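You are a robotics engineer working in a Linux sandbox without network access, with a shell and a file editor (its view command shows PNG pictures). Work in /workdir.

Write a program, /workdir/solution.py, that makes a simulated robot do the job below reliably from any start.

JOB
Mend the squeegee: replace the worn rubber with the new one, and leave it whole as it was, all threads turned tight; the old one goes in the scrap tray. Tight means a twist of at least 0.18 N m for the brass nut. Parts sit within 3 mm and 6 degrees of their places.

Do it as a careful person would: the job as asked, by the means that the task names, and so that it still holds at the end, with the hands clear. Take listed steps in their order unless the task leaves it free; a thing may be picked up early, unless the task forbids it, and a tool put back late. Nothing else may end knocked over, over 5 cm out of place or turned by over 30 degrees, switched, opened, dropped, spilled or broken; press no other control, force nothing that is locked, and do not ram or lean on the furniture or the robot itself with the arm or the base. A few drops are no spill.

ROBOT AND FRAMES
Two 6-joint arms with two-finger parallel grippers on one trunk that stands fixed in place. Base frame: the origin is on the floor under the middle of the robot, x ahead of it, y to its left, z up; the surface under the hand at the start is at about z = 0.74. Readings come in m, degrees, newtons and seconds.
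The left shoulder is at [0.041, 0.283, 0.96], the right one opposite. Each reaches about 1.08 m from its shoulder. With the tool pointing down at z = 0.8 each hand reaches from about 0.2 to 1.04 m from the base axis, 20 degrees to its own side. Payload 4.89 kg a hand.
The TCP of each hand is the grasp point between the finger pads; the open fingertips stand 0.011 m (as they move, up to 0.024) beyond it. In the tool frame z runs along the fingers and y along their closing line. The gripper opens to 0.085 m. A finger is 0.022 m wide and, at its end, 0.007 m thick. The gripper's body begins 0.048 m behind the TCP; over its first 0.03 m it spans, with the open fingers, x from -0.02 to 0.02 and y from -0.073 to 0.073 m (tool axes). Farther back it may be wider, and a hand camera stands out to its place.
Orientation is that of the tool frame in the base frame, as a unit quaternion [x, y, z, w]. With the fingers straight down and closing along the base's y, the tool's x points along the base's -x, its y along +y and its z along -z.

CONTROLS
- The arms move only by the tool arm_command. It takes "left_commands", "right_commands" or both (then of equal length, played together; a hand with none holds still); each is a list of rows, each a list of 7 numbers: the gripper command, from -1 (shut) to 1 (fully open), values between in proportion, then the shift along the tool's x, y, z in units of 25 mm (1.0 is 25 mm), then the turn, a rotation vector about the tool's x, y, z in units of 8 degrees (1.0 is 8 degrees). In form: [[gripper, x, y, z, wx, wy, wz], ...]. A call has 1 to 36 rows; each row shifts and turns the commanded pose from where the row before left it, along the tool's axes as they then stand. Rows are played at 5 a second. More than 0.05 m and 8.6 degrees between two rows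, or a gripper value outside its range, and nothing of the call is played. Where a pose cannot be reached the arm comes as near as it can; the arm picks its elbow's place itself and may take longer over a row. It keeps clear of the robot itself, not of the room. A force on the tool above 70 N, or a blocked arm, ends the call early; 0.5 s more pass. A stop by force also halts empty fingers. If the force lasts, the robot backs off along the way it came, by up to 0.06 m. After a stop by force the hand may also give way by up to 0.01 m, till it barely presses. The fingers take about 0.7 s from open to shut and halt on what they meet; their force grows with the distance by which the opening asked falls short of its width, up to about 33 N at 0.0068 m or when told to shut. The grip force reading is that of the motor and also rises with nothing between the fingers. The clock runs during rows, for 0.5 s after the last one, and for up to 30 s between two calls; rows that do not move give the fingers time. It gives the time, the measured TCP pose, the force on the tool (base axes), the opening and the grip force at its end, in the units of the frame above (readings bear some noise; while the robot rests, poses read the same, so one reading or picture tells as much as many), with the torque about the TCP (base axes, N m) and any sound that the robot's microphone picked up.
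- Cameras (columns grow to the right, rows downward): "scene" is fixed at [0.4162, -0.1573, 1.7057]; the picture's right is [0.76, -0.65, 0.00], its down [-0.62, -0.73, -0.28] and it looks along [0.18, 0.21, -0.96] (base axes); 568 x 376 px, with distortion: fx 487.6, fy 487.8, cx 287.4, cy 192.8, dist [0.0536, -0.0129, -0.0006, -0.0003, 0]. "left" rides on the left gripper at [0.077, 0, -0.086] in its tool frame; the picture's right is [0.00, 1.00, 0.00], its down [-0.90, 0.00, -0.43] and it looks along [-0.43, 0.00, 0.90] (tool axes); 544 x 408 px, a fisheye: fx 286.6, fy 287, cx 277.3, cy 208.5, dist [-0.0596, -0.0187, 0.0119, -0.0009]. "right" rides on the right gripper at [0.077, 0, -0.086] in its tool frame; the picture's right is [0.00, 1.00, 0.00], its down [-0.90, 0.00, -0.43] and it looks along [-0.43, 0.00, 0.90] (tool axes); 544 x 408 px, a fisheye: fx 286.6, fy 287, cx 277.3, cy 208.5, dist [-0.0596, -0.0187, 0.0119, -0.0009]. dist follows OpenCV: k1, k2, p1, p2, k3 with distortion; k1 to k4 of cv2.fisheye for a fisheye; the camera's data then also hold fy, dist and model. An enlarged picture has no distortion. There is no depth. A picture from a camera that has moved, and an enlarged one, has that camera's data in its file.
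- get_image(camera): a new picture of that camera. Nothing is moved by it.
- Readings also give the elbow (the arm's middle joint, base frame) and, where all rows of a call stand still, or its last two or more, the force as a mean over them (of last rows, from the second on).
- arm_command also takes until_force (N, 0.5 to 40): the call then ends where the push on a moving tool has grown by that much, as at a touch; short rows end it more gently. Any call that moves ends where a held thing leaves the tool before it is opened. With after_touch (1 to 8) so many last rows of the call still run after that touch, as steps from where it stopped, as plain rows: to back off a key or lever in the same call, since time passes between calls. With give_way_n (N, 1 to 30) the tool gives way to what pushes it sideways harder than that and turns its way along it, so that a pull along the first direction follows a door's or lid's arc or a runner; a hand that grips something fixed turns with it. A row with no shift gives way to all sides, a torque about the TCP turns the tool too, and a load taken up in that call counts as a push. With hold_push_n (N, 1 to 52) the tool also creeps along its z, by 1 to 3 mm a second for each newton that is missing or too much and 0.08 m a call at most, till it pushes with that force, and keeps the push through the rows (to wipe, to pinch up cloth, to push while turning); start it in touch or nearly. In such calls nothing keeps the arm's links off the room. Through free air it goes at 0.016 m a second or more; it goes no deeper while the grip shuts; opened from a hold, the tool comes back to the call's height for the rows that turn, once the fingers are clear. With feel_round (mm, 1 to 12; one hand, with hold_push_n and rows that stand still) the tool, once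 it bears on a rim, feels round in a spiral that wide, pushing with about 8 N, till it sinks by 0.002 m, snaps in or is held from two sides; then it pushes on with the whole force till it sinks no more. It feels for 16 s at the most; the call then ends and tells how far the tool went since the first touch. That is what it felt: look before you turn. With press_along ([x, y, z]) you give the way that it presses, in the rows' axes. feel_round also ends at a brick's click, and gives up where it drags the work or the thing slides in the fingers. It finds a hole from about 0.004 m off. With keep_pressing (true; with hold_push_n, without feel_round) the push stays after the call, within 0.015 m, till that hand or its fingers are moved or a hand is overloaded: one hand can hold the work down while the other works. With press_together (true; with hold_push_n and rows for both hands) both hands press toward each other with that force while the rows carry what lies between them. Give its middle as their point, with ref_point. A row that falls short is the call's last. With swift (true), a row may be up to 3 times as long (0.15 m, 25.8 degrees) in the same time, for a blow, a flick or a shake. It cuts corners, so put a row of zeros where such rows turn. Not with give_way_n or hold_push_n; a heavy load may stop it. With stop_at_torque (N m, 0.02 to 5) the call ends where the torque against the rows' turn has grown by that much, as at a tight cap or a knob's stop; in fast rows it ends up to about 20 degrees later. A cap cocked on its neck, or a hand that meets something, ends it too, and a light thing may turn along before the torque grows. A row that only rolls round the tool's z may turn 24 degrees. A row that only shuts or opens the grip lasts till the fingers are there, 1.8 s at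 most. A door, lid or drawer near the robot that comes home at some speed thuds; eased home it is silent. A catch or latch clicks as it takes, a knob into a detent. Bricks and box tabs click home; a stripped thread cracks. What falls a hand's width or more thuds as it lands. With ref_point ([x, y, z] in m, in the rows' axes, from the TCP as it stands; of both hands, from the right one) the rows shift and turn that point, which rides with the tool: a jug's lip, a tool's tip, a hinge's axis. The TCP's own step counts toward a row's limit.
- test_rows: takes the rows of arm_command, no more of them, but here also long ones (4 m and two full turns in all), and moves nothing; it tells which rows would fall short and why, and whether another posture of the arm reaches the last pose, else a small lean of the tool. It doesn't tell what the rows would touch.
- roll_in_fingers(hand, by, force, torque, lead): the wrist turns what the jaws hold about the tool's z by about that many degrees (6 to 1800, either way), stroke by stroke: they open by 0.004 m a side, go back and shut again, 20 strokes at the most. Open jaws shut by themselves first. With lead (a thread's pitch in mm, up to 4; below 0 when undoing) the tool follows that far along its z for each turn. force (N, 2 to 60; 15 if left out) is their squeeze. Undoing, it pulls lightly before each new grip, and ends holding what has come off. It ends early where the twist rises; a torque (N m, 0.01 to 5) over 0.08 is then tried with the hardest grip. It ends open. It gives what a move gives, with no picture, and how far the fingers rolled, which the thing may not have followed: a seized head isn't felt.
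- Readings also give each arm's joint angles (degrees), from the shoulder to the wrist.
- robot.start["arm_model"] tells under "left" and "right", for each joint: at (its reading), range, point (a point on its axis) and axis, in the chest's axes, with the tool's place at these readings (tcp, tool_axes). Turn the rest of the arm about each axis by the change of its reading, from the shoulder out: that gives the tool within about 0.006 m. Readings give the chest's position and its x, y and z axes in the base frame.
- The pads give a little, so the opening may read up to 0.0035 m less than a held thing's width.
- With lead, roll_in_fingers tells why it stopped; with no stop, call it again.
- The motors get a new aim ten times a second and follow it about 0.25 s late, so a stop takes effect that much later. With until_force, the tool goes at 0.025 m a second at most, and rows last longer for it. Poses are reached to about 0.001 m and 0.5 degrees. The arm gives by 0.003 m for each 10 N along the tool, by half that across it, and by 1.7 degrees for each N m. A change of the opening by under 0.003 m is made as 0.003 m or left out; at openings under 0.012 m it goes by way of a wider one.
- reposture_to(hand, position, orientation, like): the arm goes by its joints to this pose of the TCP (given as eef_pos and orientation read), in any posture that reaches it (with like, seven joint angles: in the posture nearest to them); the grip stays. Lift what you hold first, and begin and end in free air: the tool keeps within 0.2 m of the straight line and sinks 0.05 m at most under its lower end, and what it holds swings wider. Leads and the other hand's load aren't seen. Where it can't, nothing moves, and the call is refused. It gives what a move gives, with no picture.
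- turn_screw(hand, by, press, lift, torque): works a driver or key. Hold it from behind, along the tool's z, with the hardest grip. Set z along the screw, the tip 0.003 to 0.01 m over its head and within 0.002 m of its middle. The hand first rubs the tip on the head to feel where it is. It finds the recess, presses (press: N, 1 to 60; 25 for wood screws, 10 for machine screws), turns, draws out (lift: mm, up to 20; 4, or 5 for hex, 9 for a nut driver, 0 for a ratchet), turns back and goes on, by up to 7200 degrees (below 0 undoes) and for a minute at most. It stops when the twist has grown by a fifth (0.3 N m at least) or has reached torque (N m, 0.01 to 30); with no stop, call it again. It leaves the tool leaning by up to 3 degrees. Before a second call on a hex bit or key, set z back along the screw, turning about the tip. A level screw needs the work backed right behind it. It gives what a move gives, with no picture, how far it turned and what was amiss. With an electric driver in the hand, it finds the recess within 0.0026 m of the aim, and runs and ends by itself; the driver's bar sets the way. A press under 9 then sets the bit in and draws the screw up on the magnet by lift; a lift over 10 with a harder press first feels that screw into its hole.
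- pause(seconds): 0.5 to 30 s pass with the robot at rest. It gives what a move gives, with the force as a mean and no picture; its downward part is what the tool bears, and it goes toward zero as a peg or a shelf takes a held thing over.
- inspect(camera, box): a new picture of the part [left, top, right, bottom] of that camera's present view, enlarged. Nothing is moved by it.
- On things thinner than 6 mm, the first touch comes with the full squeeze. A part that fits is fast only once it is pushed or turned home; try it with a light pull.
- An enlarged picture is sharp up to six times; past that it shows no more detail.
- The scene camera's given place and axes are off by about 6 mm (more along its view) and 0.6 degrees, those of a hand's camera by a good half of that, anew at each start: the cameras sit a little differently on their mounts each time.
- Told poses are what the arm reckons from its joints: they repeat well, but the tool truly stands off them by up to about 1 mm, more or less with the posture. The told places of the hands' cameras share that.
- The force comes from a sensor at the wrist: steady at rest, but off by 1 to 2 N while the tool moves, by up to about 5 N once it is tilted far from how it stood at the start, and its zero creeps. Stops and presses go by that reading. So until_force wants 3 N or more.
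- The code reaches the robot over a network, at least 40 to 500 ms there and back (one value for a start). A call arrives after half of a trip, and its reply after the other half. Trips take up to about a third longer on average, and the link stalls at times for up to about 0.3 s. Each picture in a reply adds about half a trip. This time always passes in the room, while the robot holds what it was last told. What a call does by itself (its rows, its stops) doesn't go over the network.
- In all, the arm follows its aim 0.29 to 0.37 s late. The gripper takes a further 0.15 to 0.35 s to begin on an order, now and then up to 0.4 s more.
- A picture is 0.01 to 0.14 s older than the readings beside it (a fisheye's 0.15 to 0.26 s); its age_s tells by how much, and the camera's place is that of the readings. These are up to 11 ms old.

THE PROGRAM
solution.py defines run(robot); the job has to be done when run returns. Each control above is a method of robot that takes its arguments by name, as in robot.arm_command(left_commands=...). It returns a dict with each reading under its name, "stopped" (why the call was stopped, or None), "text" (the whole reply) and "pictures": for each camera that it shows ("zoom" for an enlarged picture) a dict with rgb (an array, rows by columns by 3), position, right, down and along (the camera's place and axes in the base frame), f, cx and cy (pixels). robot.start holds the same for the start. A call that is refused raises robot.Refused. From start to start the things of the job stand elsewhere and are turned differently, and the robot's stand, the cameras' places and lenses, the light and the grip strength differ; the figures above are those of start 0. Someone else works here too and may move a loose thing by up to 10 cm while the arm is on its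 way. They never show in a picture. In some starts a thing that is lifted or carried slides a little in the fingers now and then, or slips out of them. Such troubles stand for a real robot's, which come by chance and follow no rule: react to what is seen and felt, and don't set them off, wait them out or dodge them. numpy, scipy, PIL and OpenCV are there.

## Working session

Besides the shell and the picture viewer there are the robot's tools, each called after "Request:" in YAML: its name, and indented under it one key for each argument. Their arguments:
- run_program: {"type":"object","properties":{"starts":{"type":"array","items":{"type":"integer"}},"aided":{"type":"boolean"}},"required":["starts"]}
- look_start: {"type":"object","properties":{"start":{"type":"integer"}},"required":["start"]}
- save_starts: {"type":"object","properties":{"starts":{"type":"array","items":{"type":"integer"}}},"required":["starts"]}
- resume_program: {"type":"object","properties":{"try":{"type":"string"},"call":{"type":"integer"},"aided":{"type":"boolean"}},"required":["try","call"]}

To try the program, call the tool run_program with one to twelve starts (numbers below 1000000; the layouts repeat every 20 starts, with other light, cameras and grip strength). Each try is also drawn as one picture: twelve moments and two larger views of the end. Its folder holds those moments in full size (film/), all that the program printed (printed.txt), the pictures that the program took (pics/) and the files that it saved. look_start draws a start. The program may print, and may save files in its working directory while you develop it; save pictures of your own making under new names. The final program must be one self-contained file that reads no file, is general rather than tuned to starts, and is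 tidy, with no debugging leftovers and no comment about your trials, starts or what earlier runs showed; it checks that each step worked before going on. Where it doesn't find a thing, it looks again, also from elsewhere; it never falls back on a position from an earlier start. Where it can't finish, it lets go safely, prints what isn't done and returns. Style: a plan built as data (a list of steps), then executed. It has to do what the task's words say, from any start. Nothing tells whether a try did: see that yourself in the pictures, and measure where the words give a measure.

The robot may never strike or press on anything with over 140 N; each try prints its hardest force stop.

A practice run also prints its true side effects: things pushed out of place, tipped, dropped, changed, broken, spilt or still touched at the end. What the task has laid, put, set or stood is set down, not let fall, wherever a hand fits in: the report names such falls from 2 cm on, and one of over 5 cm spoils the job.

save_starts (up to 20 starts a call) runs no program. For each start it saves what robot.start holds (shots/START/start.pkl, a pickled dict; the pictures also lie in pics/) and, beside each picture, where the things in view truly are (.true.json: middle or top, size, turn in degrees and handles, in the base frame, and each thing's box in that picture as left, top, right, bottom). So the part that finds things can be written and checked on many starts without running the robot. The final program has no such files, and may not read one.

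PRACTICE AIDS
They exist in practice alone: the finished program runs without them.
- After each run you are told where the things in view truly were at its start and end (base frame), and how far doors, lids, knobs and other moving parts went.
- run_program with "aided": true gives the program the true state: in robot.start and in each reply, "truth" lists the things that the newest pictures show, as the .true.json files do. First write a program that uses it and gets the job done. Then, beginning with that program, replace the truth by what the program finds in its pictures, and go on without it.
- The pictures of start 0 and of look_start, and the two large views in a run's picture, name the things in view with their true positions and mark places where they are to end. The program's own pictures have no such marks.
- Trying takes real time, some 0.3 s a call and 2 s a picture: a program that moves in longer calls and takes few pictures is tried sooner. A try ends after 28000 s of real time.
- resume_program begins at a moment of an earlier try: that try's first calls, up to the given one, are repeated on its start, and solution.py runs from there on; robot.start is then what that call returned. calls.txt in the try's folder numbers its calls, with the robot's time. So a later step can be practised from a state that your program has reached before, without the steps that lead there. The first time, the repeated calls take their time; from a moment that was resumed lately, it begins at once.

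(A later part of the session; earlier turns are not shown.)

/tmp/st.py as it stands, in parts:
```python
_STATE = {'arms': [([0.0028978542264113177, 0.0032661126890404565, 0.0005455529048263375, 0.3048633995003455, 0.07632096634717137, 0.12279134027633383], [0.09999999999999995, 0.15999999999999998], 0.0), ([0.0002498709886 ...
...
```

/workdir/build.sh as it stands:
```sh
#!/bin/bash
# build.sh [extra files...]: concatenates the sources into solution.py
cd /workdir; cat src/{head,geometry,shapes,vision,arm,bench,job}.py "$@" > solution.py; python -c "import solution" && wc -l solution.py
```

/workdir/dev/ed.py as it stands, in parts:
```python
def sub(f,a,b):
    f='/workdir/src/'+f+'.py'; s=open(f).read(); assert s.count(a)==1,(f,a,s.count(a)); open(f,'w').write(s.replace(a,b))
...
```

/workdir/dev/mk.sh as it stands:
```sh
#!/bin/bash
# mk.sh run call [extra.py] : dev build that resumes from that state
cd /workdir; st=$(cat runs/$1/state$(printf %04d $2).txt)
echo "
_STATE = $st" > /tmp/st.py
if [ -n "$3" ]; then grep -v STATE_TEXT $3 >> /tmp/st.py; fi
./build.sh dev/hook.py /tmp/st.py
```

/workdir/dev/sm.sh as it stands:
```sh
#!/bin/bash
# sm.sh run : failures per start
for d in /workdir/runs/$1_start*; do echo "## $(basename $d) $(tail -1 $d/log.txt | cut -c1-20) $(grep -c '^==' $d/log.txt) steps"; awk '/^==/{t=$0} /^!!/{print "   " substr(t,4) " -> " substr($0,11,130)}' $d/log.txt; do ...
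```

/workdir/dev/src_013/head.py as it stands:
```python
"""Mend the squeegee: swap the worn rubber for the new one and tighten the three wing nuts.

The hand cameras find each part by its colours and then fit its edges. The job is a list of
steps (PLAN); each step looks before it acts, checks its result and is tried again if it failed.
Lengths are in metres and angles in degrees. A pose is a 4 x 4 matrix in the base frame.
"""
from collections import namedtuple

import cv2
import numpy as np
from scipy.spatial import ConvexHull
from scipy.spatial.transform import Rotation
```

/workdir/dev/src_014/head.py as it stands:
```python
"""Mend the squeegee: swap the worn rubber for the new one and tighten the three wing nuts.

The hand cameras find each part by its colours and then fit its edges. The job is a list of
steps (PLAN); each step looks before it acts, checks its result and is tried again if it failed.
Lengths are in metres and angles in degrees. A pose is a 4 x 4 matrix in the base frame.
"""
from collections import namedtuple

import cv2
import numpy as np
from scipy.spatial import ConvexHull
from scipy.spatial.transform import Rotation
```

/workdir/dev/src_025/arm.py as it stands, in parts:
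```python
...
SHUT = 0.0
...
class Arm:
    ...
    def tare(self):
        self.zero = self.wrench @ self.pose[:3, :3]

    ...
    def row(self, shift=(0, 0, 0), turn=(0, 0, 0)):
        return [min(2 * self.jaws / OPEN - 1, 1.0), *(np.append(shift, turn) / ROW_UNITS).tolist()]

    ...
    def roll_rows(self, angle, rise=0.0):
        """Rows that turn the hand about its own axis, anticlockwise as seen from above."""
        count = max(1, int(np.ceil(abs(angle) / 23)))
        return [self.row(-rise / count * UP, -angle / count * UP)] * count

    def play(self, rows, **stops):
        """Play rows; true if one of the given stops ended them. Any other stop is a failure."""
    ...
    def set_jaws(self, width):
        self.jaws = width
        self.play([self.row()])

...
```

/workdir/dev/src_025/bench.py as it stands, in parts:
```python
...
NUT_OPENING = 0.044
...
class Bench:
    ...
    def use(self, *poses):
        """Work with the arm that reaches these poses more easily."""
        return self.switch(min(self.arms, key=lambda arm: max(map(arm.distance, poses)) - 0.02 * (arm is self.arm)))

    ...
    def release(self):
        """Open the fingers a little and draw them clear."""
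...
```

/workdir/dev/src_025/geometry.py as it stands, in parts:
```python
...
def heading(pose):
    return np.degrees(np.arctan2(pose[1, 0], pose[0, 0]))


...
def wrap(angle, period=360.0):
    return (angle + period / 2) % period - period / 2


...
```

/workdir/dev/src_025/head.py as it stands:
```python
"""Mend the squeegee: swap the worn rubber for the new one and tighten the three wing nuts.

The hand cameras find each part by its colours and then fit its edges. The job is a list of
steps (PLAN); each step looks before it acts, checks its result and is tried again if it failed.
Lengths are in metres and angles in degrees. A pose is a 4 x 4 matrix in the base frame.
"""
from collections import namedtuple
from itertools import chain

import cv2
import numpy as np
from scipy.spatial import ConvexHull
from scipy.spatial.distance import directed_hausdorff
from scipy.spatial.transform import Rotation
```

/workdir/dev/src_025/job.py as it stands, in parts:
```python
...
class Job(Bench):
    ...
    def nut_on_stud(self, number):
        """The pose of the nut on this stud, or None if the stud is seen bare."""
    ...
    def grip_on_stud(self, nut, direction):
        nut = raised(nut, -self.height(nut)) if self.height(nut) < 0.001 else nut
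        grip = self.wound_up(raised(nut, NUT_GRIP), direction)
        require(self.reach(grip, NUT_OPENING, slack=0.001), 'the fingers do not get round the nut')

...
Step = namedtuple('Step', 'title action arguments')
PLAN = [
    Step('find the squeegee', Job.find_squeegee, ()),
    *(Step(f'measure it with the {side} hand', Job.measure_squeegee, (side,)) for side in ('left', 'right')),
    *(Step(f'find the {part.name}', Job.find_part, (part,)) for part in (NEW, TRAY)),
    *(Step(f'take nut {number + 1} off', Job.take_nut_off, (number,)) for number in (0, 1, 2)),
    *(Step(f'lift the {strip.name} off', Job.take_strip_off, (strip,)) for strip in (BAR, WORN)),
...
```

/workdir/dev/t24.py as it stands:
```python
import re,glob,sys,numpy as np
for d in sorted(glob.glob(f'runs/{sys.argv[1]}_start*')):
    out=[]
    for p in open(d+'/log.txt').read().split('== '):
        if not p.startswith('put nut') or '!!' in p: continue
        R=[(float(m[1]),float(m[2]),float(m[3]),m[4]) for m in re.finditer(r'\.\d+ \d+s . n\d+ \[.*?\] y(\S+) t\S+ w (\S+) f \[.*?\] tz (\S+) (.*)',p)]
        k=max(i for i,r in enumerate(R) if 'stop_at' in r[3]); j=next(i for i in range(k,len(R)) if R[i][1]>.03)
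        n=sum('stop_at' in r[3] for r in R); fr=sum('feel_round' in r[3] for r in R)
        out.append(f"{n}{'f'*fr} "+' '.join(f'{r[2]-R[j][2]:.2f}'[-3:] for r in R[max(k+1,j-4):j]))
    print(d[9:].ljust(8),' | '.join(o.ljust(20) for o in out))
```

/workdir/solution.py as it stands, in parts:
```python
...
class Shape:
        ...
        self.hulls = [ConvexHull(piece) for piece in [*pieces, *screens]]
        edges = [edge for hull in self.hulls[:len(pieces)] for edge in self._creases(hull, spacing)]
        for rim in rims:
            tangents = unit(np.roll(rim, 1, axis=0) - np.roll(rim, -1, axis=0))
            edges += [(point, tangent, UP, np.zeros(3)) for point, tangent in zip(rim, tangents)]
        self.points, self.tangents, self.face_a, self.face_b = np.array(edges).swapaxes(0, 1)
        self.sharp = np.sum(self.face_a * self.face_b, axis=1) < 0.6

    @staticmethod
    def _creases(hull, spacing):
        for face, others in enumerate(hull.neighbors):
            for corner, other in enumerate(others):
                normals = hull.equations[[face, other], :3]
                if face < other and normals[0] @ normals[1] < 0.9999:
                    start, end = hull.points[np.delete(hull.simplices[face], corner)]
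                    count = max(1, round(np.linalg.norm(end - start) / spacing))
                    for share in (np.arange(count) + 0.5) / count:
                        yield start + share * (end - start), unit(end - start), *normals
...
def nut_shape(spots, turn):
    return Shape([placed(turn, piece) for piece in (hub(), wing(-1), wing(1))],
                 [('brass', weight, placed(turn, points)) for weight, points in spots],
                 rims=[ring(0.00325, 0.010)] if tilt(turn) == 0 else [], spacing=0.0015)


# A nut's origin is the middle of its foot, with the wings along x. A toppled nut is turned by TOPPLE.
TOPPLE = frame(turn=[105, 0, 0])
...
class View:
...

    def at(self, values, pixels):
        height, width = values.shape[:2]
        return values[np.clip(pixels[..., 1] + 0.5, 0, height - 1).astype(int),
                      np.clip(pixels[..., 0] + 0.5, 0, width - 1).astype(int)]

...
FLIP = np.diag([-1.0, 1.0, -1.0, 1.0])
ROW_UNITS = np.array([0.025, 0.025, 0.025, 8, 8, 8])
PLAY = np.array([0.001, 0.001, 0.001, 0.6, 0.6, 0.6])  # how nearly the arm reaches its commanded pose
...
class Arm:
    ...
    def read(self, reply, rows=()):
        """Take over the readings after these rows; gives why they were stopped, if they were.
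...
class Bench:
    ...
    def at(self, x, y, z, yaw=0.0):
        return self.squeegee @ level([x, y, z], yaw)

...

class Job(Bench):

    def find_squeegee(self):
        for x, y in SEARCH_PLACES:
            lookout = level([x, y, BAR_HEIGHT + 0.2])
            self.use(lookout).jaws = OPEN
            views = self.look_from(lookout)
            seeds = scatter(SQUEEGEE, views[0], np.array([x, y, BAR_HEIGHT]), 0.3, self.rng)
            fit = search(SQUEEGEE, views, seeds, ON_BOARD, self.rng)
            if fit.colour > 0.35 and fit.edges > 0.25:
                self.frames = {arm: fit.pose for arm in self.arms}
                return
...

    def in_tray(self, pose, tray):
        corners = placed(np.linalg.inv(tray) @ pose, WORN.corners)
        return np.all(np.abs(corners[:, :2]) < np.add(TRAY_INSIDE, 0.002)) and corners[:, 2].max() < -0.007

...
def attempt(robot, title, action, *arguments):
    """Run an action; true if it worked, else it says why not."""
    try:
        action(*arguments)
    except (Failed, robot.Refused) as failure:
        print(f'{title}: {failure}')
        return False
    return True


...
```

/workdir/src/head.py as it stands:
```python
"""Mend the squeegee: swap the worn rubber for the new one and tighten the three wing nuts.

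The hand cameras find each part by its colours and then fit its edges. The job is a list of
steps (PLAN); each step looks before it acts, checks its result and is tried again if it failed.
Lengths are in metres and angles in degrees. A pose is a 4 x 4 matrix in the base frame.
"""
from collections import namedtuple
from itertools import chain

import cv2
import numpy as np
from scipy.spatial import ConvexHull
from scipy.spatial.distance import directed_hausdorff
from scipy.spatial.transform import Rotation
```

```bash
cd /workdir && cat > dev/e8.py <<'EOF'

_STATE['title'] = 'probe 0'
def _probe(job, n):
    arm = job.use(job.squeegee)
    for limit in (0.2, 0.32):
        nut = job.nut_on_stud(n); h0 = heading(nut)
        job.grip_on_stud(nut, -1); arm.tare(); arm.set_jaws(SHUT); arm.play([arm.row()] * 2)
        out = []
        for i in range(20):
            arm.play(arm.roll_rows(-2.5) + [arm.row()] * 2); out.append(round(float(arm.twist), 2))
            if len(out) > 1 and min(out[-2:]) > limit: break
        arm.set_jaws(NUT_OPENING); job.release()
        h1 = heading(job.nut_on_stud(n))
        print('nut', n, 'limit', limit, 'turned', round(wrap(h1 - h0, 180), 1), out)
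PLAN[:] = [Step(f'probe {n}', _probe, (n,)) for n in range(3)]
ATTEMPTS = 1
EOF
ls runs/025_start16 | grep state | tail -1; tail -1 runs/025_start16/calls.txt; c=$(ls runs/025_start16 | grep state | tail -1 | sed 's/state0*//;s/.txt//'); dev/mk.sh 025_start16 $c dev/e8.py; echo $c
```

```text
state0583.txt
584 1407.7 s arm_command
1389 solution.py
583
```

Request:
resume_program:
  try: "025_start16"
  call: 583
  aided: true

```text
start 16: the program ran to its end; ended at 1712 s after 181 calls; force stops 0; side effects: none; picture: runs/026_start16/film.png
truly, at the start (base frame, m): new rubber middle [0.681, -0.155, 0.764], turned 0.0 degrees; clamp bar middle [0.679, 0.06, 0.774], turned -90.0 degrees; brass nut middle [0.679, 0.135, 0.789], turned -90.0 degrees; brass nut middle [0.679, 0.06, 0.789], turned -90.0 degrees; brass nut middle [0.679, -0.015, 0.789], turned -90.0 degrees; worn rubber middle [0.689, 0.06, 0.764], turned -90.0 degrees; scrap top [0.681, 0.3, 0.756], turned -90.0 degrees; scrap tray middle [0.681, 0.3, 0.766], turned -90.0 degrees; number two stencil middle [0.446, 0.45, 0.748], turned -94.0 degrees; squeegee handle middle [0.655, 0.06, 0.77], turned -90.0 degrees; mending board middle [0.681, 0.06, 0.752], turned -90.0 degrees; squeegee leaflet middle [0.951, 0.036, 0.873], turned -90.0 degrees
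truly, at the end (base frame, m): new rubber middle [0.688, 0.059, 0.764], turned -91.0 degrees; clamp bar middle [0.678, 0.06, 0.774], turned -91.0 degrees; brass nut middle [0.68, 0.134, 0.789], turned -112.0 degrees; brass nut middle [0.679, 0.059, 0.789], turned -103.0 degrees; brass nut middle [0.678, -0.016, 0.789], turned -101.0 degrees; worn rubber middle [0.68, 0.299, 0.76], turned 0.0 degrees; scrap top [0.681, 0.3, 0.756], turned -90.0 degrees; number two stencil middle [0.446, 0.45, 0.748], turned -94.0 degrees; scrap tray middle [0.681, 0.3, 0.766], turned -90.0 degrees; red t-shirt middle [0.51, -0.637, 0.766], its own corners (two of the hem, then the upper outer ends) [[0.502, -0.655, 0.741], [0.561, -0.621, 0.741], [0.597, -0.599, 0.745], [0.437, -0.703, 0.741]], the middle of its top edge [0.625, -0.637, 0.741], 24% lying open; letter a stencil middle [0.686, 0.59, 0.748], turned -178.0 degrees
nut 0 limit 0.2 turned -2.5 [0.14, 0.14, 0.09, 0.05, 0.05, 0.01, 0.0, 0.04, 0.2, 0.38, 0.44]
nut 0 limit 0.32 turned -2.2 [0.13, 0.12, 0.06, 0.04, 0.02, -0.01, -0.04, 0.03, 0.16, 0.37, 0.39]
nut 1 limit 0.2 turned -2.9 [0.15, 0.13, 0.07, 0.06, 0.02, 0.0, 0.0, 0.03, 0.13, 0.27, 0.49]
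nut 1 limit 0.32 turned -2.7 [0.14, 0.12, 0.1, 0.07, 0.04, 0.01, 0.02, 0.04, 0.15, 0.4, 0.48]
nut 2 limit 0.2 turned -3.6 [0.12, 0.08, 0.08, 0.02, 0.01, -0.02, -0.03, -0.0, 0.16, 0.3, 0.32]
nut 2 limit 0.32 turned -3.1 [0.14, 0.11, 0.08, 0.05, 0.02, -0.01, -0.02, 0.03, 0.17, 0.39, 0.39]
Done: the squeegee has its new rubber, its nuts are tight and the worn rubber is in the tray.
```

```bash
cd /workdir && ./build.sh && awk 'length>120{print FILENAME": "FNR": "length}' solution.py; python - <<'EOF'
import ast,re,collections
src=open('solution.py').read(); t=ast.parse(src)
names=collections.Counter(n.id for n in ast.walk(t) if isinstance(n,ast.Name) and isinstance(n.ctx,ast.Load))
attrs=collections.Counter(n.attr for n in ast.walk(t) if isinstance(n,ast.Attribute) and isinstance(n.ctx,ast.Load))
for n in ast.walk(t):
    if isinstance(n,(ast.FunctionDef,ast.ClassDef)) and not names[n.name] and not attrs[n.name] and not n.name.startswith('__'): print('unused def',n.name)
    if isinstance(n,ast.Name) and isinstance(n.ctx,ast.Store) and not names[n.id] and n.id!='_': print('unused name',n.id,n.lineno)
    if isinstance(n,ast.Attribute) and isinstance(n.ctx,ast.Store) and not attrs[n.attr]: print('unused attr',n.attr,n.lineno)
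    if isinstance(n,ast.FunctionDef):
        loads={m.id for m in ast.walk(n) if isinstance(m,ast.Name) and isinstance(m.ctx,ast.Load)}
        for a in n.args.args:
            if a.arg not in loads: print('unused arg',n.name,a.arg)
        for m in ast.walk(n):
            if isinstance(m,ast.Name) and isinstance(m.ctx,ast.Store) and m.id not in loads and m.id!='_': print('unused local',n.name,m.id)
EOF
ls pics v | head -60; ls runs | cut -c1-3 | uniq | tr '\n' ' '
```

```text
1289 solution.py
unused arg at self
unused arg in_tray self
pics:

v:
a.png
b.png
left_0.png
left_10.png
right_0.png
right_10.png
scene_0.png
scene_10.png
002 003 004 005 006 007 008 009 010 011 012 013 014 015 016 017 018 019 020 021 022 023 024 025 026 
```

View /workdir/runs/026_start16/film.png

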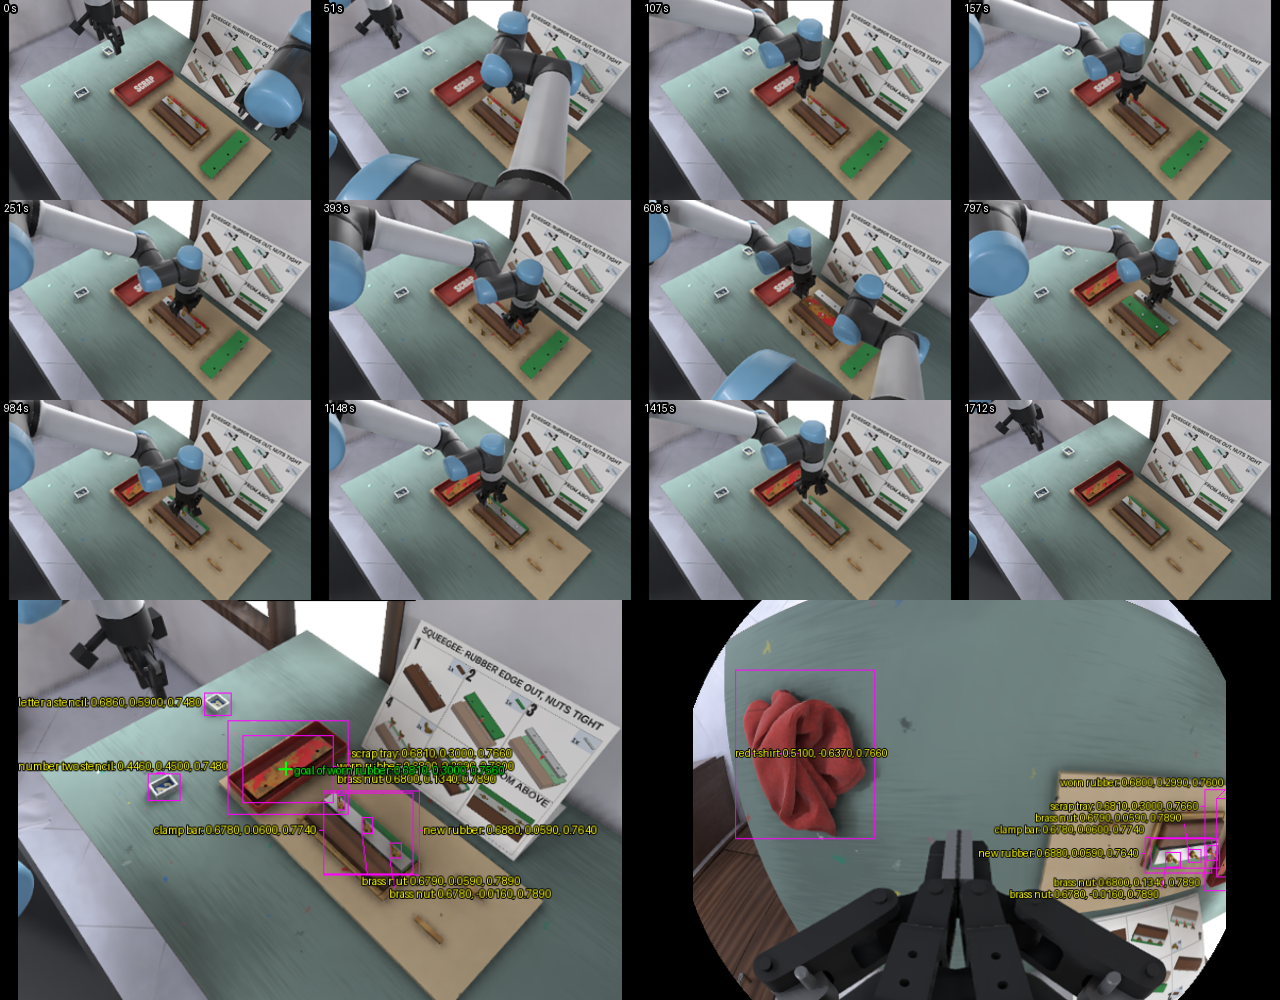

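```bash
cd /workdir && cat dev/ed.py && python - <<'EOF'
import sys; sys.path.insert(0,'dev')
from ed import *
import inspect
print(inspect.getsource(sub))
EOF
for f in src/*.py; do echo "$f: head=$(head -3 $f | grep -c '^$') tail=$(tail -2 $f | grep -c '^$')"; done
```

```text
def sub(f,a,b):
    f='/workdir/src/'+f+'.py'; s=open(f).read(); assert s.count(a)==1,(f,a,s.count(a)); open(f,'w').write(s.replace(a,b))
def between(f,a,b,new):
    f='/workdir/src/'+f+'.py'; s=open(f).read(); i=s.index(a); j=s.index(b,i) if b else len(s); open(f,'w').write(s[:i]+new+s[j:])
def sub(f,a,b):
    f='/workdir/src/'+f+'.py'; s=open(f).read(); assert s.count(a)==1,(f,a,s.count(a)); open(f,'w').write(s.replace(a,b))

src/arm.py: head=2 tail=0
src/bench.py: head=2 tail=0
src/geometry.py: head=2 tail=1
src/head.py: head=1 tail=1
src/job.py: head=2 tail=0
src/shapes.py: head=2 tail=0
src/vision.py: head=2 tail=1
```

```bash
cd /workdir && python - <<'EOF'
import sys; sys.path.insert(0,'dev')
from ed import *
sub('vision', "    def at(self, values, pixels):", "    @staticmethod\n    def at(values, pixels):")
sub('job', "    def in_tray(self, pose, tray):", "    @staticmethod\n    def in_tray(pose, tray):")
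sub('shapes', "spacing=0.0015)\n\n\n# The handle's ridge", "spacing=0.0015)\n\n# The handle's ridge")
sub('job', "except (Failed, robot.Refused) as failure:", "except (Failed, robot.Refused, ValueError) as failure:")
sub('job', '"""Run an action; true if it worked, else it says why not."""', '"""Run an action; true if it worked, else it says why not. A fit with nothing to go by is a ValueError."""')
sub('job', "class Job(Bench):\n\n", 'class Job(Bench):\n    """The steps of the plan. Each begins with a look, so it can be tried again from any state."""\n\n')
sub('arm', "ROW_UNITS = ", "ROW_UNITS = ")
for f in ('geometry','shapes','vision','arm','bench','job'):
    p=f'src/{f}.py'; s=open(p).read().strip('\n'); open(p,'w').write('\n\n'+s+'\n')
s=open('src/head.py').read().rstrip('\n'); open('src/head.py','w').write(s+'\n')
EOF
./build.sh && awk 'length>120{print FILENAME": "FNR": "length}' solution.py; grep -n -B3 -A2 '^# ------' solution.py | head -70; ./build.sh dev/hook.py
```

```text
1292 solution.py
14-from scipy.spatial.transform import Rotation
15-
16-
17:# ---------------------------------------------------------------- geometry
18-
19-UP = np.array([0.0, 0.0, 1.0])
--
104-                      grid([-half_x, half_x], y + np.linspace(-half_y, half_y, 6)[1:-1], z)])
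105-
106-
107:# ---------------------------------------------------------------- the parts
108-
109-class Shape:
--
290-               screens=[grid([-HALF_LENGTH, HALF_LENGTH], [-0.016, 0.016], [BOARD, 0])], spacing=0.005)
291-
292-
293:# ---------------------------------------------------------------- seeing
294-
295-Match = namedtuple('Match', 'points pixels normals weights')
--
504-    return values[:6], nudged(squeegee, values[6:]), np.median(np.abs(misses(values))[weights > 0])
505-
506-
507:# ---------------------------------------------------------------- moving
508-
509-FLIP = np.diag([-1.0, 1.0, -1.0, 1.0])
--
659-    return bool(reply['stopped'])
660-
661-
662:# ---------------------------------------------------------------- finding, taking and setting down
663-
664-CROSSING = 0.075  # an empty hand crosses the work with its TCP this high
--
964-        self.take(number, nut, HUB_WIDTH, nut[2, 3], CLEARANCE + 0.008 * passes_others)
965-
966-
967:# ---------------------------------------------------------------- the steps
968-
969-SEARCH_PLACES = [(0.66, 0.0), (0.66, 0.25), (0.66, -0.25), (0.45, 0.0), (0.45, 0.3), (0.45, -0.3), (0.8, 0.0)]
--
1250-            self.park(arm)
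1251-
1252-
1253:# ---------------------------------------------------------------- the plan
1254-
1255-Step = namedtuple('Step', 'title action arguments')
1374 solution.py
```

Request:
run_program:
  starts: [20,21,22,23,24,25,26,27,28,29,30,31]
  aided: false

```text
start 20: the program ran to its end; ended at 1546 s after 606 calls; force stops 0; side effects: none; picture: runs/027_start20/film.png
truly, at the start (base frame, m): new rubber middle [0.631, -0.255, 0.764], turned 0.0 degrees; clamp bar middle [0.629, -0.04, 0.774], turned -90.0 degrees; brass nut middle [0.629, 0.035, 0.789], turned -90.0 degrees; brass nut middle [0.629, -0.04, 0.789], turned -90.0 degrees; brass nut middle [0.629, -0.115, 0.789], turned -90.0 degrees; worn rubber middle [0.639, -0.04, 0.764], turned -90.0 degrees; scrap top [0.631, 0.2, 0.756], turned -90.0 degrees; scrap tray middle [0.631, 0.2, 0.766], turned -90.0 degrees; squeegee leaflet middle [0.899, 0.012, 0.873], turned -89.0 degrees; squeegee handle middle [0.605, -0.04, 0.77], turned -90.0 degrees; mending board middle [0.631, -0.04, 0.752], turned -90.0 degrees; letter a stencil middle [0.636, 0.49, 0.748], turned -178.0 degrees; number two stencil middle [0.396, 0.35, 0.748], turned -94.0 degrees
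truly, at the end (base frame, m): new rubber middle [0.638, -0.041, 0.764], turned -90.0 degrees; clamp bar middle [0.628, -0.042, 0.774], turned -90.0 degrees; brass nut middle [0.628, 0.034, 0.789], turned -106.0 degrees; brass nut middle [0.628, -0.041, 0.789], turned -97.0 degrees; brass nut middle [0.627, -0.116, 0.789], turned -97.0 degrees; worn rubber middle [0.632, 0.199, 0.76], turned -1.0 degrees; scrap top [0.631, 0.199, 0.756], turned -90.0 degrees; number two stencil middle [0.396, 0.35, 0.748], turned -94.0 degrees; letter a stencil middle [0.636, 0.49, 0.748], turned -178.0 degrees; scrap tray middle [0.631, 0.199, 0.766], turned -90.0 degrees; red t-shirt middle [0.46, -0.737, 0.766], its own corners (two of the hem, then the upper outer ends) [[0.452, -0.755, 0.741], [0.511, -0.721, 0.741], [0.547, -0.699, 0.745], [0.387, -0.803, 0.741]], the middle of its top edge [0.575, -0.737, 0.741], 24% lying open
put nut 3 on and turn it tight: the nut has slid in the fingers
Done: the squeegee has its new rubber, its nuts are tight and the worn rubber is in the tray.

start 21: the program ran to its end; ended at 1310 s after 577 calls; force stops 0; side effects: none; picture: runs/027_start21/film.png
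truly, at the start (base frame, m): new rubber middle [0.631, -0.205, 0.764], turned 0.0 degrees; clamp bar middle [0.629, 0.01, 0.774], turned -90.0 degrees; brass nut middle [0.629, 0.085, 0.789], turned -90.0 degrees; brass nut middle [0.629, 0.01, 0.789], turned -90.0 degrees; brass nut middle [0.629, -0.065, 0.789], turned -90.0 degrees; worn rubber middle [0.639, 0.01, 0.764], turned -90.0 degrees; scrap top [0.631, 0.25, 0.756], turned -90.0 degrees; scrap tray middle [0.631, 0.25, 0.766], turned -90.0 degrees; letter a stencil middle [0.636, 0.54, 0.748], turned -178.0 degrees; number two stencil middle [0.396, 0.4, 0.748], turned -94.0 degrees; squeegee handle middle [0.605, 0.01, 0.77], turned -90.0 degrees; mending board middle [0.631, 0.01, 0.752], turned -90.0 degrees; squeegee leaflet middle [0.885, -0.009, 0.873], turned -89.0 degrees
truly, at the end (base frame, m): new rubber middle [0.639, 0.011, 0.764], turned -91.0 degrees; clamp bar middle [0.629, 0.011, 0.774], turned -90.0 degrees; brass nut middle [0.63, 0.086, 0.789], turned 68.0 degrees; brass nut middle [0.629, 0.011, 0.789], turned -88.0 degrees; brass nut middle [0.628, -0.064, 0.789], turned -100.0 degrees; worn rubber middle [0.632, 0.249, 0.76], turned 0.0 degrees; scrap top [0.631, 0.25, 0.756], turned -90.0 degrees; number two stencil middle [0.396, 0.4, 0.748], turned -94.0 degrees; letter a stencil middle [0.636, 0.54, 0.748], turned -178.0 degrees; scrap tray middle [0.631, 0.25, 0.766], turned -90.0 degrees; red t-shirt middle [0.46, -0.687, 0.766], its own corners (two of the hem, then the upper outer ends) [[0.452, -0.705, 0.741], [0.511, -0.671, 0.741], [0.547, -0.649, 0.745], [0.387, -0.753, 0.741]], the middle of its top edge [0.575, -0.687, 0.741], 24% lying open
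Done: the squeegee has its new rubber, its nuts are tight and the worn rubber is in the tray.

start 22: the program ran to its end; ended at 1332 s after 568 calls; force stops 0; side effects: none; picture: runs/027_start22/film.png
truly, at the start (base frame, m): new rubber middle [0.731, -0.105, 0.764], turned 0.0 degrees; clamp bar middle [0.729, 0.11, 0.774], turned -90.0 degrees; brass nut middle [0.729, 0.185, 0.789], turned -90.0 degrees; brass nut middle [0.729, 0.11, 0.789], turned -90.0 degrees; brass nut middle [0.729, 0.035, 0.789], turned -90.0 degrees; worn rubber middle [0.739, 0.11, 0.764], turned -90.0 degrees; scrap top [0.731, 0.35, 0.756], turned -90.0 degrees; number two stencil middle [0.496, 0.5, 0.748], turned -94.0 degrees; scrap tray middle [0.731, 0.35, 0.766], turned -90.0 degrees; squeegee handle middle [0.705, 0.11, 0.77], turned -90.0 degrees; mending board middle [0.731, 0.11, 0.752], turned -90.0 degrees
truly, at the end (base frame, m): new rubber middle [0.738, 0.11, 0.764], turned -91.0 degrees; clamp bar middle [0.729, 0.11, 0.774], turned -91.0 degrees; brass nut middle [0.729, 0.185, 0.789], turned -97.0 degrees; brass nut middle [0.729, 0.11, 0.789], turned -81.0 degrees; brass nut middle [0.728, 0.035, 0.789], turned -97.0 degrees; worn rubber middle [0.733, 0.348, 0.76], turned -1.0 degrees; scrap top [0.731, 0.35, 0.756], turned -90.0 degrees; number two stencil middle [0.496, 0.5, 0.748], turned -94.0 degrees; red t-shirt middle [0.56, -0.587, 0.766], its own corners (two of the hem, then the upper outer ends) [[0.552, -0.605, 0.741], [0.611, -0.571, 0.741], [0.647, -0.549, 0.745], [0.487, -0.653, 0.741]], the middle of its top edge [0.675, -0.587, 0.741], 24% lying open; scrap tray middle [0.731, 0.35, 0.766], turned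 -90.0 degrees
Done: the squeegee has its new rubber, its nuts are tight and the worn rubber is in the tray.

start 23: the program ran to its end; ended at 1317 s after 587 calls; force stops 0; side effects: none; picture: runs/027_start23/film.png
truly, at the start (base frame, m): new rubber middle [0.631, -0.155, 0.764], turned 0.0 degrees; clamp bar middle [0.629, 0.06, 0.774], turned -90.0 degrees; brass nut middle [0.629, 0.135, 0.789], turned -90.0 degrees; brass nut middle [0.629, 0.06, 0.789], turned -90.0 degrees; brass nut middle [0.629, -0.015, 0.789], turned -90.0 degrees; worn rubber middle [0.639, 0.06, 0.764], turned -90.0 degrees; scrap top [0.631, 0.3, 0.756], turned -90.0 degrees; scrap tray middle [0.631, 0.3, 0.766], turned -90.0 degrees; squeegee leaflet middle [0.891, 0.06, 0.873], turned -92.0 degrees; squeegee handle middle [0.605, 0.06, 0.77], turned -90.0 degrees; mending board middle [0.631, 0.06, 0.752], turned -90.0 degrees; letter a stencil middle [0.636, 0.59, 0.748], turned -178.0 degrees; number two stencil middle [0.396, 0.45, 0.748], turned -94.0 degrees
truly, at the end (base frame, m): new rubber middle [0.639, 0.06, 0.764], turned -90.0 degrees; clamp bar middle [0.629, 0.06, 0.774], turned -91.0 degrees; brass nut middle [0.629, 0.136, 0.789], turned -100.0 degrees; brass nut middle [0.629, 0.061, 0.789], turned 75.0 degrees; brass nut middle [0.628, -0.014, 0.789], turned 76.0 degrees; worn rubber middle [0.631, 0.299, 0.76], turned -1.0 degrees; scrap top [0.631, 0.3, 0.756], turned -90.0 degrees; number two stencil middle [0.396, 0.45, 0.748], turned -94.0 degrees; scrap tray middle [0.631, 0.3, 0.766], turned -90.0 degrees; letter a stencil middle [0.636, 0.59, 0.748], turned -178.0 degrees; red t-shirt middle [0.46, -0.637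, 0.766], its own corners (two of the hem, then the upper outer ends) [[0.452, -0.655, 0.741], [0.511, -0.621, 0.741], [0.547, -0.599, 0.745], [0.387, -0.703, 0.741]], the middle of its top edge [0.575, -0.637, 0.741], 24% lying open
Done: the squeegee has its new rubber, its nuts are tight and the worn rubber is in the tray.

start 24: the program ran to its end; ended at 1279 s after 588 calls; force stops 0; side effects: none; picture: runs/027_start24/film.png
truly, at the start (base frame, m): new rubber middle [0.731, -0.255, 0.764], turned 0.0 degrees; clamp bar middle [0.729, -0.04, 0.774], turned -90.0 degrees; brass nut middle [0.729, 0.035, 0.789], turned -90.0 degrees; brass nut middle [0.729, -0.04, 0.789], turned -90.0 degrees; brass nut middle [0.729, -0.115, 0.789], turned -90.0 degrees; worn rubber middle [0.739, -0.04, 0.764], turned -90.0 degrees; scrap top [0.731, 0.2, 0.756], turned -90.0 degrees; number two stencil middle [0.496, 0.35, 0.748], turned -94.0 degrees; squeegee handle middle [0.705, -0.04, 0.77], turned -90.0 degrees; scrap tray middle [0.731, 0.2, 0.766], turned -90.0 degrees; mending board middle [0.731, -0.04, 0.752], turned -90.0 degrees
truly, at the end (base frame, m): new rubber middle [0.739, -0.039, 0.764], turned -90.0 degrees; clamp bar middle [0.73, -0.039, 0.774], turned -90.0 degrees; brass nut middle [0.729, 0.036, 0.789], turned -93.0 degrees; brass nut middle [0.729, -0.039, 0.789], turned -86.0 degrees; brass nut middle [0.729, -0.114, 0.789], turned -89.0 degrees; worn rubber middle [0.731, 0.2, 0.76], turned 0.0 degrees; scrap top [0.731, 0.201, 0.756], turned -90.0 degrees; number two stencil middle [0.496, 0.35, 0.748], turned -94.0 degrees; letter a stencil middle [0.736, 0.49, 0.748], turned -178.0 degrees; red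 t-shirt middle [0.56, -0.737, 0.766], its own corners (two of the hem, then the upper outer ends) [[0.553, -0.755, 0.741], [0.611, -0.721, 0.741], [0.647, -0.699, 0.745], [0.487, -0.803, 0.741]], the middle of its top edge [0.675, -0.736, 0.741], 24% lying open; scrap tray middle [0.731, 0.201, 0.766], turned -90.0 degrees
Done: the squeegee has its new rubber, its nuts are tight and the worn rubber is in the tray.

start 25: the program ran to its end; ended at 1226 s after 568 calls; force stops 0; side effects: none; picture: runs/027_start25/film.png
truly, at the start (base frame, m): new rubber middle [0.731, -0.155, 0.764], turned 0.0 degrees; clamp bar middle [0.729, 0.06, 0.774], turned -90.0 degrees; brass nut middle [0.729, 0.135, 0.789], turned -90.0 degrees; brass nut middle [0.729, 0.06, 0.789], turned -90.0 degrees; brass nut middle [0.729, -0.015, 0.789], turned -90.0 degrees; worn rubber middle [0.739, 0.06, 0.764], turned -90.0 degrees; scrap top [0.731, 0.3, 0.756], turned -90.0 degrees; scrap tray middle [0.731, 0.3, 0.766], turned -90.0 degrees; squeegee handle middle [0.705, 0.06, 0.77], turned -90.0 degrees; number two stencil middle [0.496, 0.45, 0.748], turned -94.0 degrees; mending board middle [0.731, 0.06, 0.752], turned -90.0 degrees
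truly, at the end (base frame, m): new rubber middle [0.739, 0.059, 0.764], turned -90.0 degrees; clamp bar middle [0.73, 0.059, 0.774], turned -90.0 degrees; brass nut middle [0.73, 0.134, 0.789], turned -86.0 degrees; brass nut middle [0.73, 0.059, 0.789], turned -90.0 degrees; brass nut middle [0.73, -0.016, 0.789], turned 83.0 degrees; worn rubber middle [0.73, 0.298, 0.76], turned -1.0 degrees; scrap top [0.731, 0.3, 0.756], turned -90.0 degrees; number two stencil middle [0.496, 0.45, 0.748], turned -94.0 degrees; red t-shirt middle [0.56, -0.637, 0.766], its own corners (two of the hem, then the upper outer ends) [[0.552, -0.655, 0.741], [0.611, -0.621, 0.741], [0.647, -0.599, 0.745], [0.487, -0.703, 0.741]], the middle of its top edge [0.675, -0.637, 0.741], 24% lying open; scrap tray middle [0.731, 0.3, 0.766], turned -90.0 degrees; letter a stencil middle [0.736, 0.59, 0.748], turned -178.0 degrees
Done: the squeegee has its new rubber, its nuts are tight and the worn rubber is in the tray.

start 26: the program ran to its end; ended at 1327 s after 607 calls; force stops 0; side effects: none; picture: runs/027_start26/film.png
truly, at the start (base frame, m): new rubber middle [0.681, -0.205, 0.764], turned 0.0 degrees; clamp bar middle [0.679, 0.01, 0.774], turned -90.0 degrees; brass nut middle [0.679, 0.085, 0.789], turned -90.0 degrees; brass nut middle [0.679, 0.01, 0.789], turned -90.0 degrees; brass nut middle [0.679, -0.065, 0.789], turned -90.0 degrees; worn rubber middle [0.689, 0.01, 0.764], turned -90.0 degrees; scrap top [0.681, 0.25, 0.756], turned -90.0 degrees; scrap tray middle [0.681, 0.25, 0.766], turned -90.0 degrees; letter a stencil middle [0.686, 0.54, 0.748], turned -178.0 degrees; number two stencil middle [0.446, 0.4, 0.748], turned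 -94.0 degrees; squeegee handle middle [0.655, 0.01, 0.77], turned -90.0 degrees; mending board middle [0.681, 0.01, 0.752], turned -90.0 degrees; squeegee leaflet middle [0.944, -0.073, 0.873], turned -90.0 degrees
truly, at the end (base frame, m): new rubber middle [0.69, 0.011, 0.764], turned -90.0 degrees; clamp bar middle [0.68, 0.011, 0.774], turned -90.0 degrees; brass nut middle [0.68, 0.086, 0.789], turned 80.0 degrees; brass nut middle [0.68, 0.011, 0.789], turned -98.0 degrees; brass nut middle [0.68, -0.064, 0.789], turned -141.0 degrees; worn rubber middle [0.681, 0.249, 0.76], turned -1.0 degrees; scrap top [0.681, 0.25, 0.756], turned -90.0 degrees; number two stencil middle [0.446, 0.4, 0.748], turned -94.0 degrees; letter a stencil middle [0.686, 0.54, 0.748], turned -178.0 degrees; scrap tray middle [0.681, 0.25, 0.766], turned -90.0 degrees; red t-shirt middle [0.51, -0.687, 0.766], its own corners (two of the hem, then the upper outer ends) [[0.502, -0.705, 0.741], [0.561, -0.671, 0.741], [0.597, -0.649, 0.745], [0.437, -0.753, 0.741]], the middle of its top edge [0.625, -0.687, 0.741], 24% lying open
put the clamp bar on the studs: the clamp bar does not lie flat in its seat
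Done: the squeegee has its new rubber, its nuts are tight and the worn rubber is in the tray.

start 27: the program ran to its end; ended at 1410 s after 668 calls; force stops 0; side effects: none; picture: runs/027_start27/film.png
truly, at the start (base frame, m): new rubber middle [0.631, -0.205, 0.764], turned 0.0 degrees; clamp bar middle [0.629, 0.01, 0.774], turned -90.0 degrees; brass nut middle [0.629, 0.085, 0.789], turned -90.0 degrees; brass nut middle [0.629, 0.01, 0.789], turned -90.0 degrees; brass nut middle [0.629, -0.065, 0.789], turned -90.0 degrees; worn rubber middle [0.639, 0.01, 0.764], turned -90.0 degrees; scrap top [0.631, 0.25, 0.756], turned -90.0 degrees; scrap tray middle [0.631, 0.25, 0.766], turned -90.0 degrees; number two stencil middle [0.396, 0.4, 0.748], turned -94.0 degrees; squeegee handle middle [0.605, 0.01, 0.77], turned -90.0 degrees; squeegee leaflet middle [0.904, -0.002, 0.873], turned -90.0 degrees; mending board middle [0.631, 0.01, 0.752], turned -90.0 degrees
truly, at the end (base frame, m): new rubber middle [0.638, 0.01, 0.764], turned -91.0 degrees; clamp bar middle [0.628, 0.01, 0.774], turned -91.0 degrees; brass nut middle [0.629, 0.084, 0.789], turned 87.0 degrees; brass nut middle [0.628, 0.009, 0.789], turned -95.0 degrees; brass nut middle [0.628, -0.066, 0.789], turned -95.0 degrees; worn rubber middle [0.63, 0.249, 0.76], turned 0.0 degrees; scrap top [0.63, 0.25, 0.756], turned -90.0 degrees; number two stencil middle [0.396, 0.4, 0.748], turned -94.0 degrees; letter a stencil middle [0.636, 0.54, 0.748], turned -178.0 degrees; scrap tray middle [0.63, 0.25, 0.766], turned -90.0 degrees; red t-shirt middle [0.46, -0.687, 0.766], its own corners (two of the hem, then the upper outer ends) [[0.453, -0.705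, 0.741], [0.511, -0.671, 0.741], [0.547, -0.649, 0.745], [0.387, -0.753, 0.741]], the middle of its top edge [0.575, -0.686, 0.741], 24% lying open
put nut 3 on and turn it tight: the part in the fingers is not clearly seen
put nut 3 on and turn it tight: the fingers shut to 0 mm
Done: the squeegee has its new rubber, its nuts are tight and the worn rubber is in the tray.

start 28: the program ran to its end; ended at 1309 s after 584 calls; force stops 0; side effects: none; picture: runs/027_start28/film.png
truly, at the start (base frame, m): new rubber middle [0.731, -0.155, 0.764], turned 0.0 degrees; clamp bar middle [0.729, 0.06, 0.774], turned -90.0 degrees; brass nut middle [0.729, 0.135, 0.789], turned -90.0 degrees; brass nut middle [0.729, 0.06, 0.789], turned -90.0 degrees; brass nut middle [0.729, -0.015, 0.789], turned -90.0 degrees; worn rubber middle [0.739, 0.06, 0.764], turned -90.0 degrees; scrap top [0.731, 0.3, 0.756], turned -90.0 degrees; number two stencil middle [0.496, 0.45, 0.748], turned -94.0 degrees; squeegee handle middle [0.705, 0.06, 0.77], turned -90.0 degrees; scrap tray middle [0.731, 0.3, 0.766], turned -90.0 degrees; mending board middle [0.731, 0.06, 0.752], turned -90.0 degrees
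truly, at the end (base frame, m): new rubber middle [0.738, 0.059, 0.764], turned -91.0 degrees; clamp bar middle [0.729, 0.059, 0.774], turned -90.0 degrees; brass nut middle [0.729, 0.134, 0.789], turned -97.0 degrees; brass nut middle [0.729, 0.059, 0.789], turned -84.0 degrees; brass nut middle [0.728, -0.016, 0.789], turned 84.0 degrees; worn rubber middle [0.732, 0.298, 0.76], turned 0.0 degrees; scrap top [0.731, 0.3, 0.756], turned -90.0 degrees; number two stencil middle [0.496, 0.45, 0.748], turned -94.0 degrees; red t-shirt middle [0.56, -0.637, 0.766], its own corners (two of the hem, then the upper outer ends) [[0.552, -0.655, 0.741], [0.611, -0.621, 0.741], [0.647, -0.599, 0.745], [0.487, -0.703, 0.741]], the middle of its top edge [0.675, -0.637, 0.741], 24% lying open; scrap tray middle [0.731, 0.3, 0.766], turned -90.0 degrees
Done: the squeegee has its new rubber, its nuts are tight and the worn rubber is in the tray.

start 29: the program ran to its end; ended at 1344 s after 641 calls; force stops 0; side effects: none; picture: runs/027_start29/film.png
truly, at the start (base frame, m): new rubber middle [0.631, -0.255, 0.764], turned 0.0 degrees; clamp bar middle [0.629, -0.04, 0.774], turned -90.0 degrees; brass nut middle [0.629, 0.035, 0.789], turned -90.0 degrees; brass nut middle [0.629, -0.04, 0.789], turned -90.0 degrees; brass nut middle [0.629, -0.115, 0.789], turned -90.0 degrees; worn rubber middle [0.639, -0.04, 0.764], turned -90.0 degrees; scrap top [0.631, 0.2, 0.756], turned -90.0 degrees; scrap tray middle [0.631, 0.2, 0.766], turned -90.0 degrees; squeegee handle middle [0.605, -0.04, 0.77], turned -90.0 degrees; mending board middle [0.631, -0.04, 0.752], turned -90.0 degrees; number two stencil middle [0.396, 0.35, 0.748], turned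 -94.0 degrees; squeegee leaflet middle [0.899, -0.028, 0.873], turned -90.0 degrees
truly, at the end (base frame, m): new rubber middle [0.641, -0.04, 0.764], turned -90.0 degrees; clamp bar middle [0.631, -0.04, 0.774], turned -90.0 degrees; brass nut middle [0.63, 0.035, 0.789], turned 90.0 degrees; brass nut middle [0.63, -0.04, 0.789], turned -87.0 degrees; brass nut middle [0.63, -0.115, 0.789], turned -90.0 degrees; worn rubber middle [0.632, 0.2, 0.76], turned 0.0 degrees; scrap top [0.631, 0.201, 0.756], turned -90.0 degrees; number two stencil middle [0.396, 0.35, 0.748], turned -94.0 degrees; letter a stencil middle [0.636, 0.49, 0.748], turned -178.0 degrees; scrap tray middle [0.631, 0.201, 0.766], turned -90.0 degrees; red t-shirt middle [0.46, -0.737, 0.766], its own corners (two of the hem, then the upper outer ends) [[0.453, -0.755, 0.741], [0.511, -0.721, 0.741], [0.547, -0.699, 0.745], [0.387, -0.803, 0.741]], the middle of its top edge [0.575, -0.736, 0.741], 24% lying open
lay the worn rubber in the scrap tray: the left hand was stopped: stopped in row 8 (left hand): the held thing left the tool; the commanded pose is now the measured one
put the new rubber on the studs: the right hand was stopped: stopped in row 4 (right hand): the held thing left the tool; the commanded pose is now the measured one
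Done: the squeegee has its new rubber, its nuts are tight and the worn rubber is in the tray.

start 30: the program ran to its end; ended at 1239 s after 583 calls; force stops 0; side effects: none; picture: runs/027_start30/film.png
truly, at the start (base frame, m): new rubber middle [0.631, -0.155, 0.764], turned 0.0 degrees; clamp bar middle [0.629, 0.06, 0.774], turned -90.0 degrees; brass nut middle [0.629, 0.135, 0.789], turned -90.0 degrees; brass nut middle [0.629, 0.06, 0.789], turned -90.0 degrees; brass nut middle [0.629, -0.015, 0.789], turned -90.0 degrees; worn rubber middle [0.639, 0.06, 0.764], turned -90.0 degrees; scrap top [0.631, 0.3, 0.756], turned -90.0 degrees; scrap tray middle [0.631, 0.3, 0.766], turned -90.0 degrees; squeegee handle middle [0.605, 0.06, 0.77], turned -90.0 degrees; letter a stencil middle [0.636, 0.59, 0.748], turned -178.0 degrees; mending board middle [0.631, 0.06, 0.752], turned -90.0 degrees; number two stencil middle [0.396, 0.45, 0.748], turned -94.0 degrees; squeegee leaflet middle [0.896, 0.087, 0.873], turned -91.0 degrees
truly, at the end (base frame, m): new rubber middle [0.639, 0.061, 0.764], turned -91.0 degrees; clamp bar middle [0.63, 0.06, 0.774], turned -90.0 degrees; brass nut middle [0.63, 0.136, 0.789], turned 84.0 degrees; brass nut middle [0.629, 0.061, 0.789], turned 91.0 degrees; brass nut middle [0.629, -0.014, 0.789], turned 75.0 degrees; worn rubber middle [0.631, 0.299, 0.76], turned -1.0 degrees; scrap top [0.631, 0.3, 0.756], turned -90.0 degrees; scrap tray middle [0.631, 0.3, 0.766], turned -90.0 degrees; red t-shirt middle [0.46, -0.637, 0.766], its own corners (two of the hem, then the upper outer ends) [[0.452, -0.655, 0.741], [0.511, -0.621, 0.741], [0.547, -0.599, 0.745], [0.387, -0.703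, 0.741]], the middle of its top edge [0.575, -0.637, 0.741], 24% lying open
Done: the squeegee has its new rubber, its nuts are tight and the worn rubber is in the tray.

start 31: the program ran to its end; ended at 1427 s after 572 calls; force stops 0; side effects: none; picture: runs/027_start31/film.png
truly, at the start (base frame, m): new rubber middle [0.731, -0.105, 0.764], turned 0.0 degrees; clamp bar middle [0.729, 0.11, 0.774], turned -90.0 degrees; brass nut middle [0.729, 0.185, 0.789], turned -90.0 degrees; brass nut middle [0.729, 0.11, 0.789], turned -90.0 degrees; brass nut middle [0.729, 0.035, 0.789], turned -90.0 degrees; worn rubber middle [0.739, 0.11, 0.764], turned -90.0 degrees; scrap top [0.731, 0.35, 0.756], turned -90.0 degrees; number two stencil middle [0.496, 0.5, 0.748], turned -94.0 degrees; scrap tray middle [0.731, 0.35, 0.766], turned -90.0 degrees; squeegee handle middle [0.705, 0.11, 0.77], turned -90.0 degrees; mending board middle [0.731, 0.11, 0.752], turned -90.0 degrees; letter a stencil middle [0.736, 0.64, 0.748], turned -178.0 degrees
truly, at the end (base frame, m): new rubber middle [0.738, 0.11, 0.764], turned -91.0 degrees; clamp bar middle [0.728, 0.11, 0.774], turned -91.0 degrees; brass nut middle [0.729, 0.185, 0.789], turned -84.0 degrees; brass nut middle [0.729, 0.11, 0.789], turned 98.0 degrees; brass nut middle [0.728, 0.035, 0.789], turned 84.0 degrees; worn rubber middle [0.73, 0.348, 0.76], turned -1.0 degrees; scrap top [0.731, 0.35, 0.756], turned -90.0 degrees; red t-shirt middle [0.56, -0.587, 0.766], its own corners (two of the hem, then the upper outer ends) [[0.552, -0.605, 0.741], [0.611, -0.571, 0.741], [0.647, -0.549, 0.745], [0.487, -0.653, 0.741]], the middle of its top edge [0.675, -0.587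, 0.741], 24% lying open; scrap tray middle [0.731, 0.35, 0.766], turned -90.0 degrees
Done: the squeegee has its new rubber, its nuts are tight and the worn rubber is in the tray.
```

```bash
cd /workdir && python dev/t24.py 027; dev/sm.sh 027 | cut -c1-220
```

```text
start20  13f .02 .09 .31 .39  | 13 .04 .02 .37 .47   | 13 .24 .28 .35      
start21  13f .20 .25 .28 .27  | 13f .01 .09 .32 .39  | 13f .02 .18 .33 .42 
start22  12f .00 .14 .28 .30  | 12f .20 .23 .34 .49  | 12 .23 .34 .28      
start23  12 .31 .26 .39 .52   | 12 .27 .17 .39 .34   | 12 .32 .26 .31 .40  
start24  13f .24 .27 .31 .30  | 13 .19 .24 .25 .27   | 12f .12 .20 .29 .33 
start25  12 .20 .17 .31 .27   | 12f .26 .26          | 12 .02 .22 .31 .32  
start26  12f .19 .21 .28 .34  | 13 .20 .24 .37 .36   | 13f .33 .25 .32 .39 
start27  12f .29 .19 .28 .27  | 13f .24 .19 .26 .41  | 12f .22 .21 .38 .36 
start28  12 .17 .22 .29 .36   | 12 .14 .25 .37 .29   | 12 .26 .25 .32 .32  
start29  12f .26 .19 .30 .35  | 13f .15 .17 .30 .30  | 12f .19 .16 .34 .33 
start30  12 .00 .01 .27 .34   | 12 .17 .24 .32 .33   | 12 .26 .23 .38 .46  
start31  12f .21 .22 .29 .30  | 12 .26 .28           | 12 .08 .23 .33 .28  
## 027_start20 END 1546.0 19 steps
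   put nut 3 on and turn it tight (call 501, 1288s) -> Failed('the nut has slid in the fingers')
## 027_start21 END 1310.0 17 steps
## 027_start22 END 1332.1 17 steps
## 027_start23 END 1316.5 17 steps
## 027_start24 END 1278.6 17 steps
## 027_start25 END 1225.5 17 steps
## 027_start26 END 1327.0 19 steps
   put the clamp bar on the studs (call 307, 705s) -> Failed('the clamp bar does not lie flat in its seat')
## 027_start27 END 1410.4 21 steps
   put nut 3 on and turn it tight (call 511, 1103s) -> Failed('the part in the fingers is not clearly seen')
   put nut 3 on and turn it tight (call 542, 1158s) -> Failed('the fingers shut to 0 mm')
## 027_start28 END 1308.7 17 steps
## 027_start29 END 1344.1 21 steps
   lay the worn rubber in the scrap tray (call 244, 556s) -> Failed('the left hand was stopped: stopped in row 8 (left hand): the held thing left the tool; the commanded pose is now the measu
   put the new rubber on the studs (call 296, 661s) -> Failed('the right hand was stopped: stopped in row 4 (right hand): the held thing left the tool; the commanded pose is now the mea
## 027_start30 END 1238.5 17 steps
## 027_start31 END 1426.8 17 steps
```

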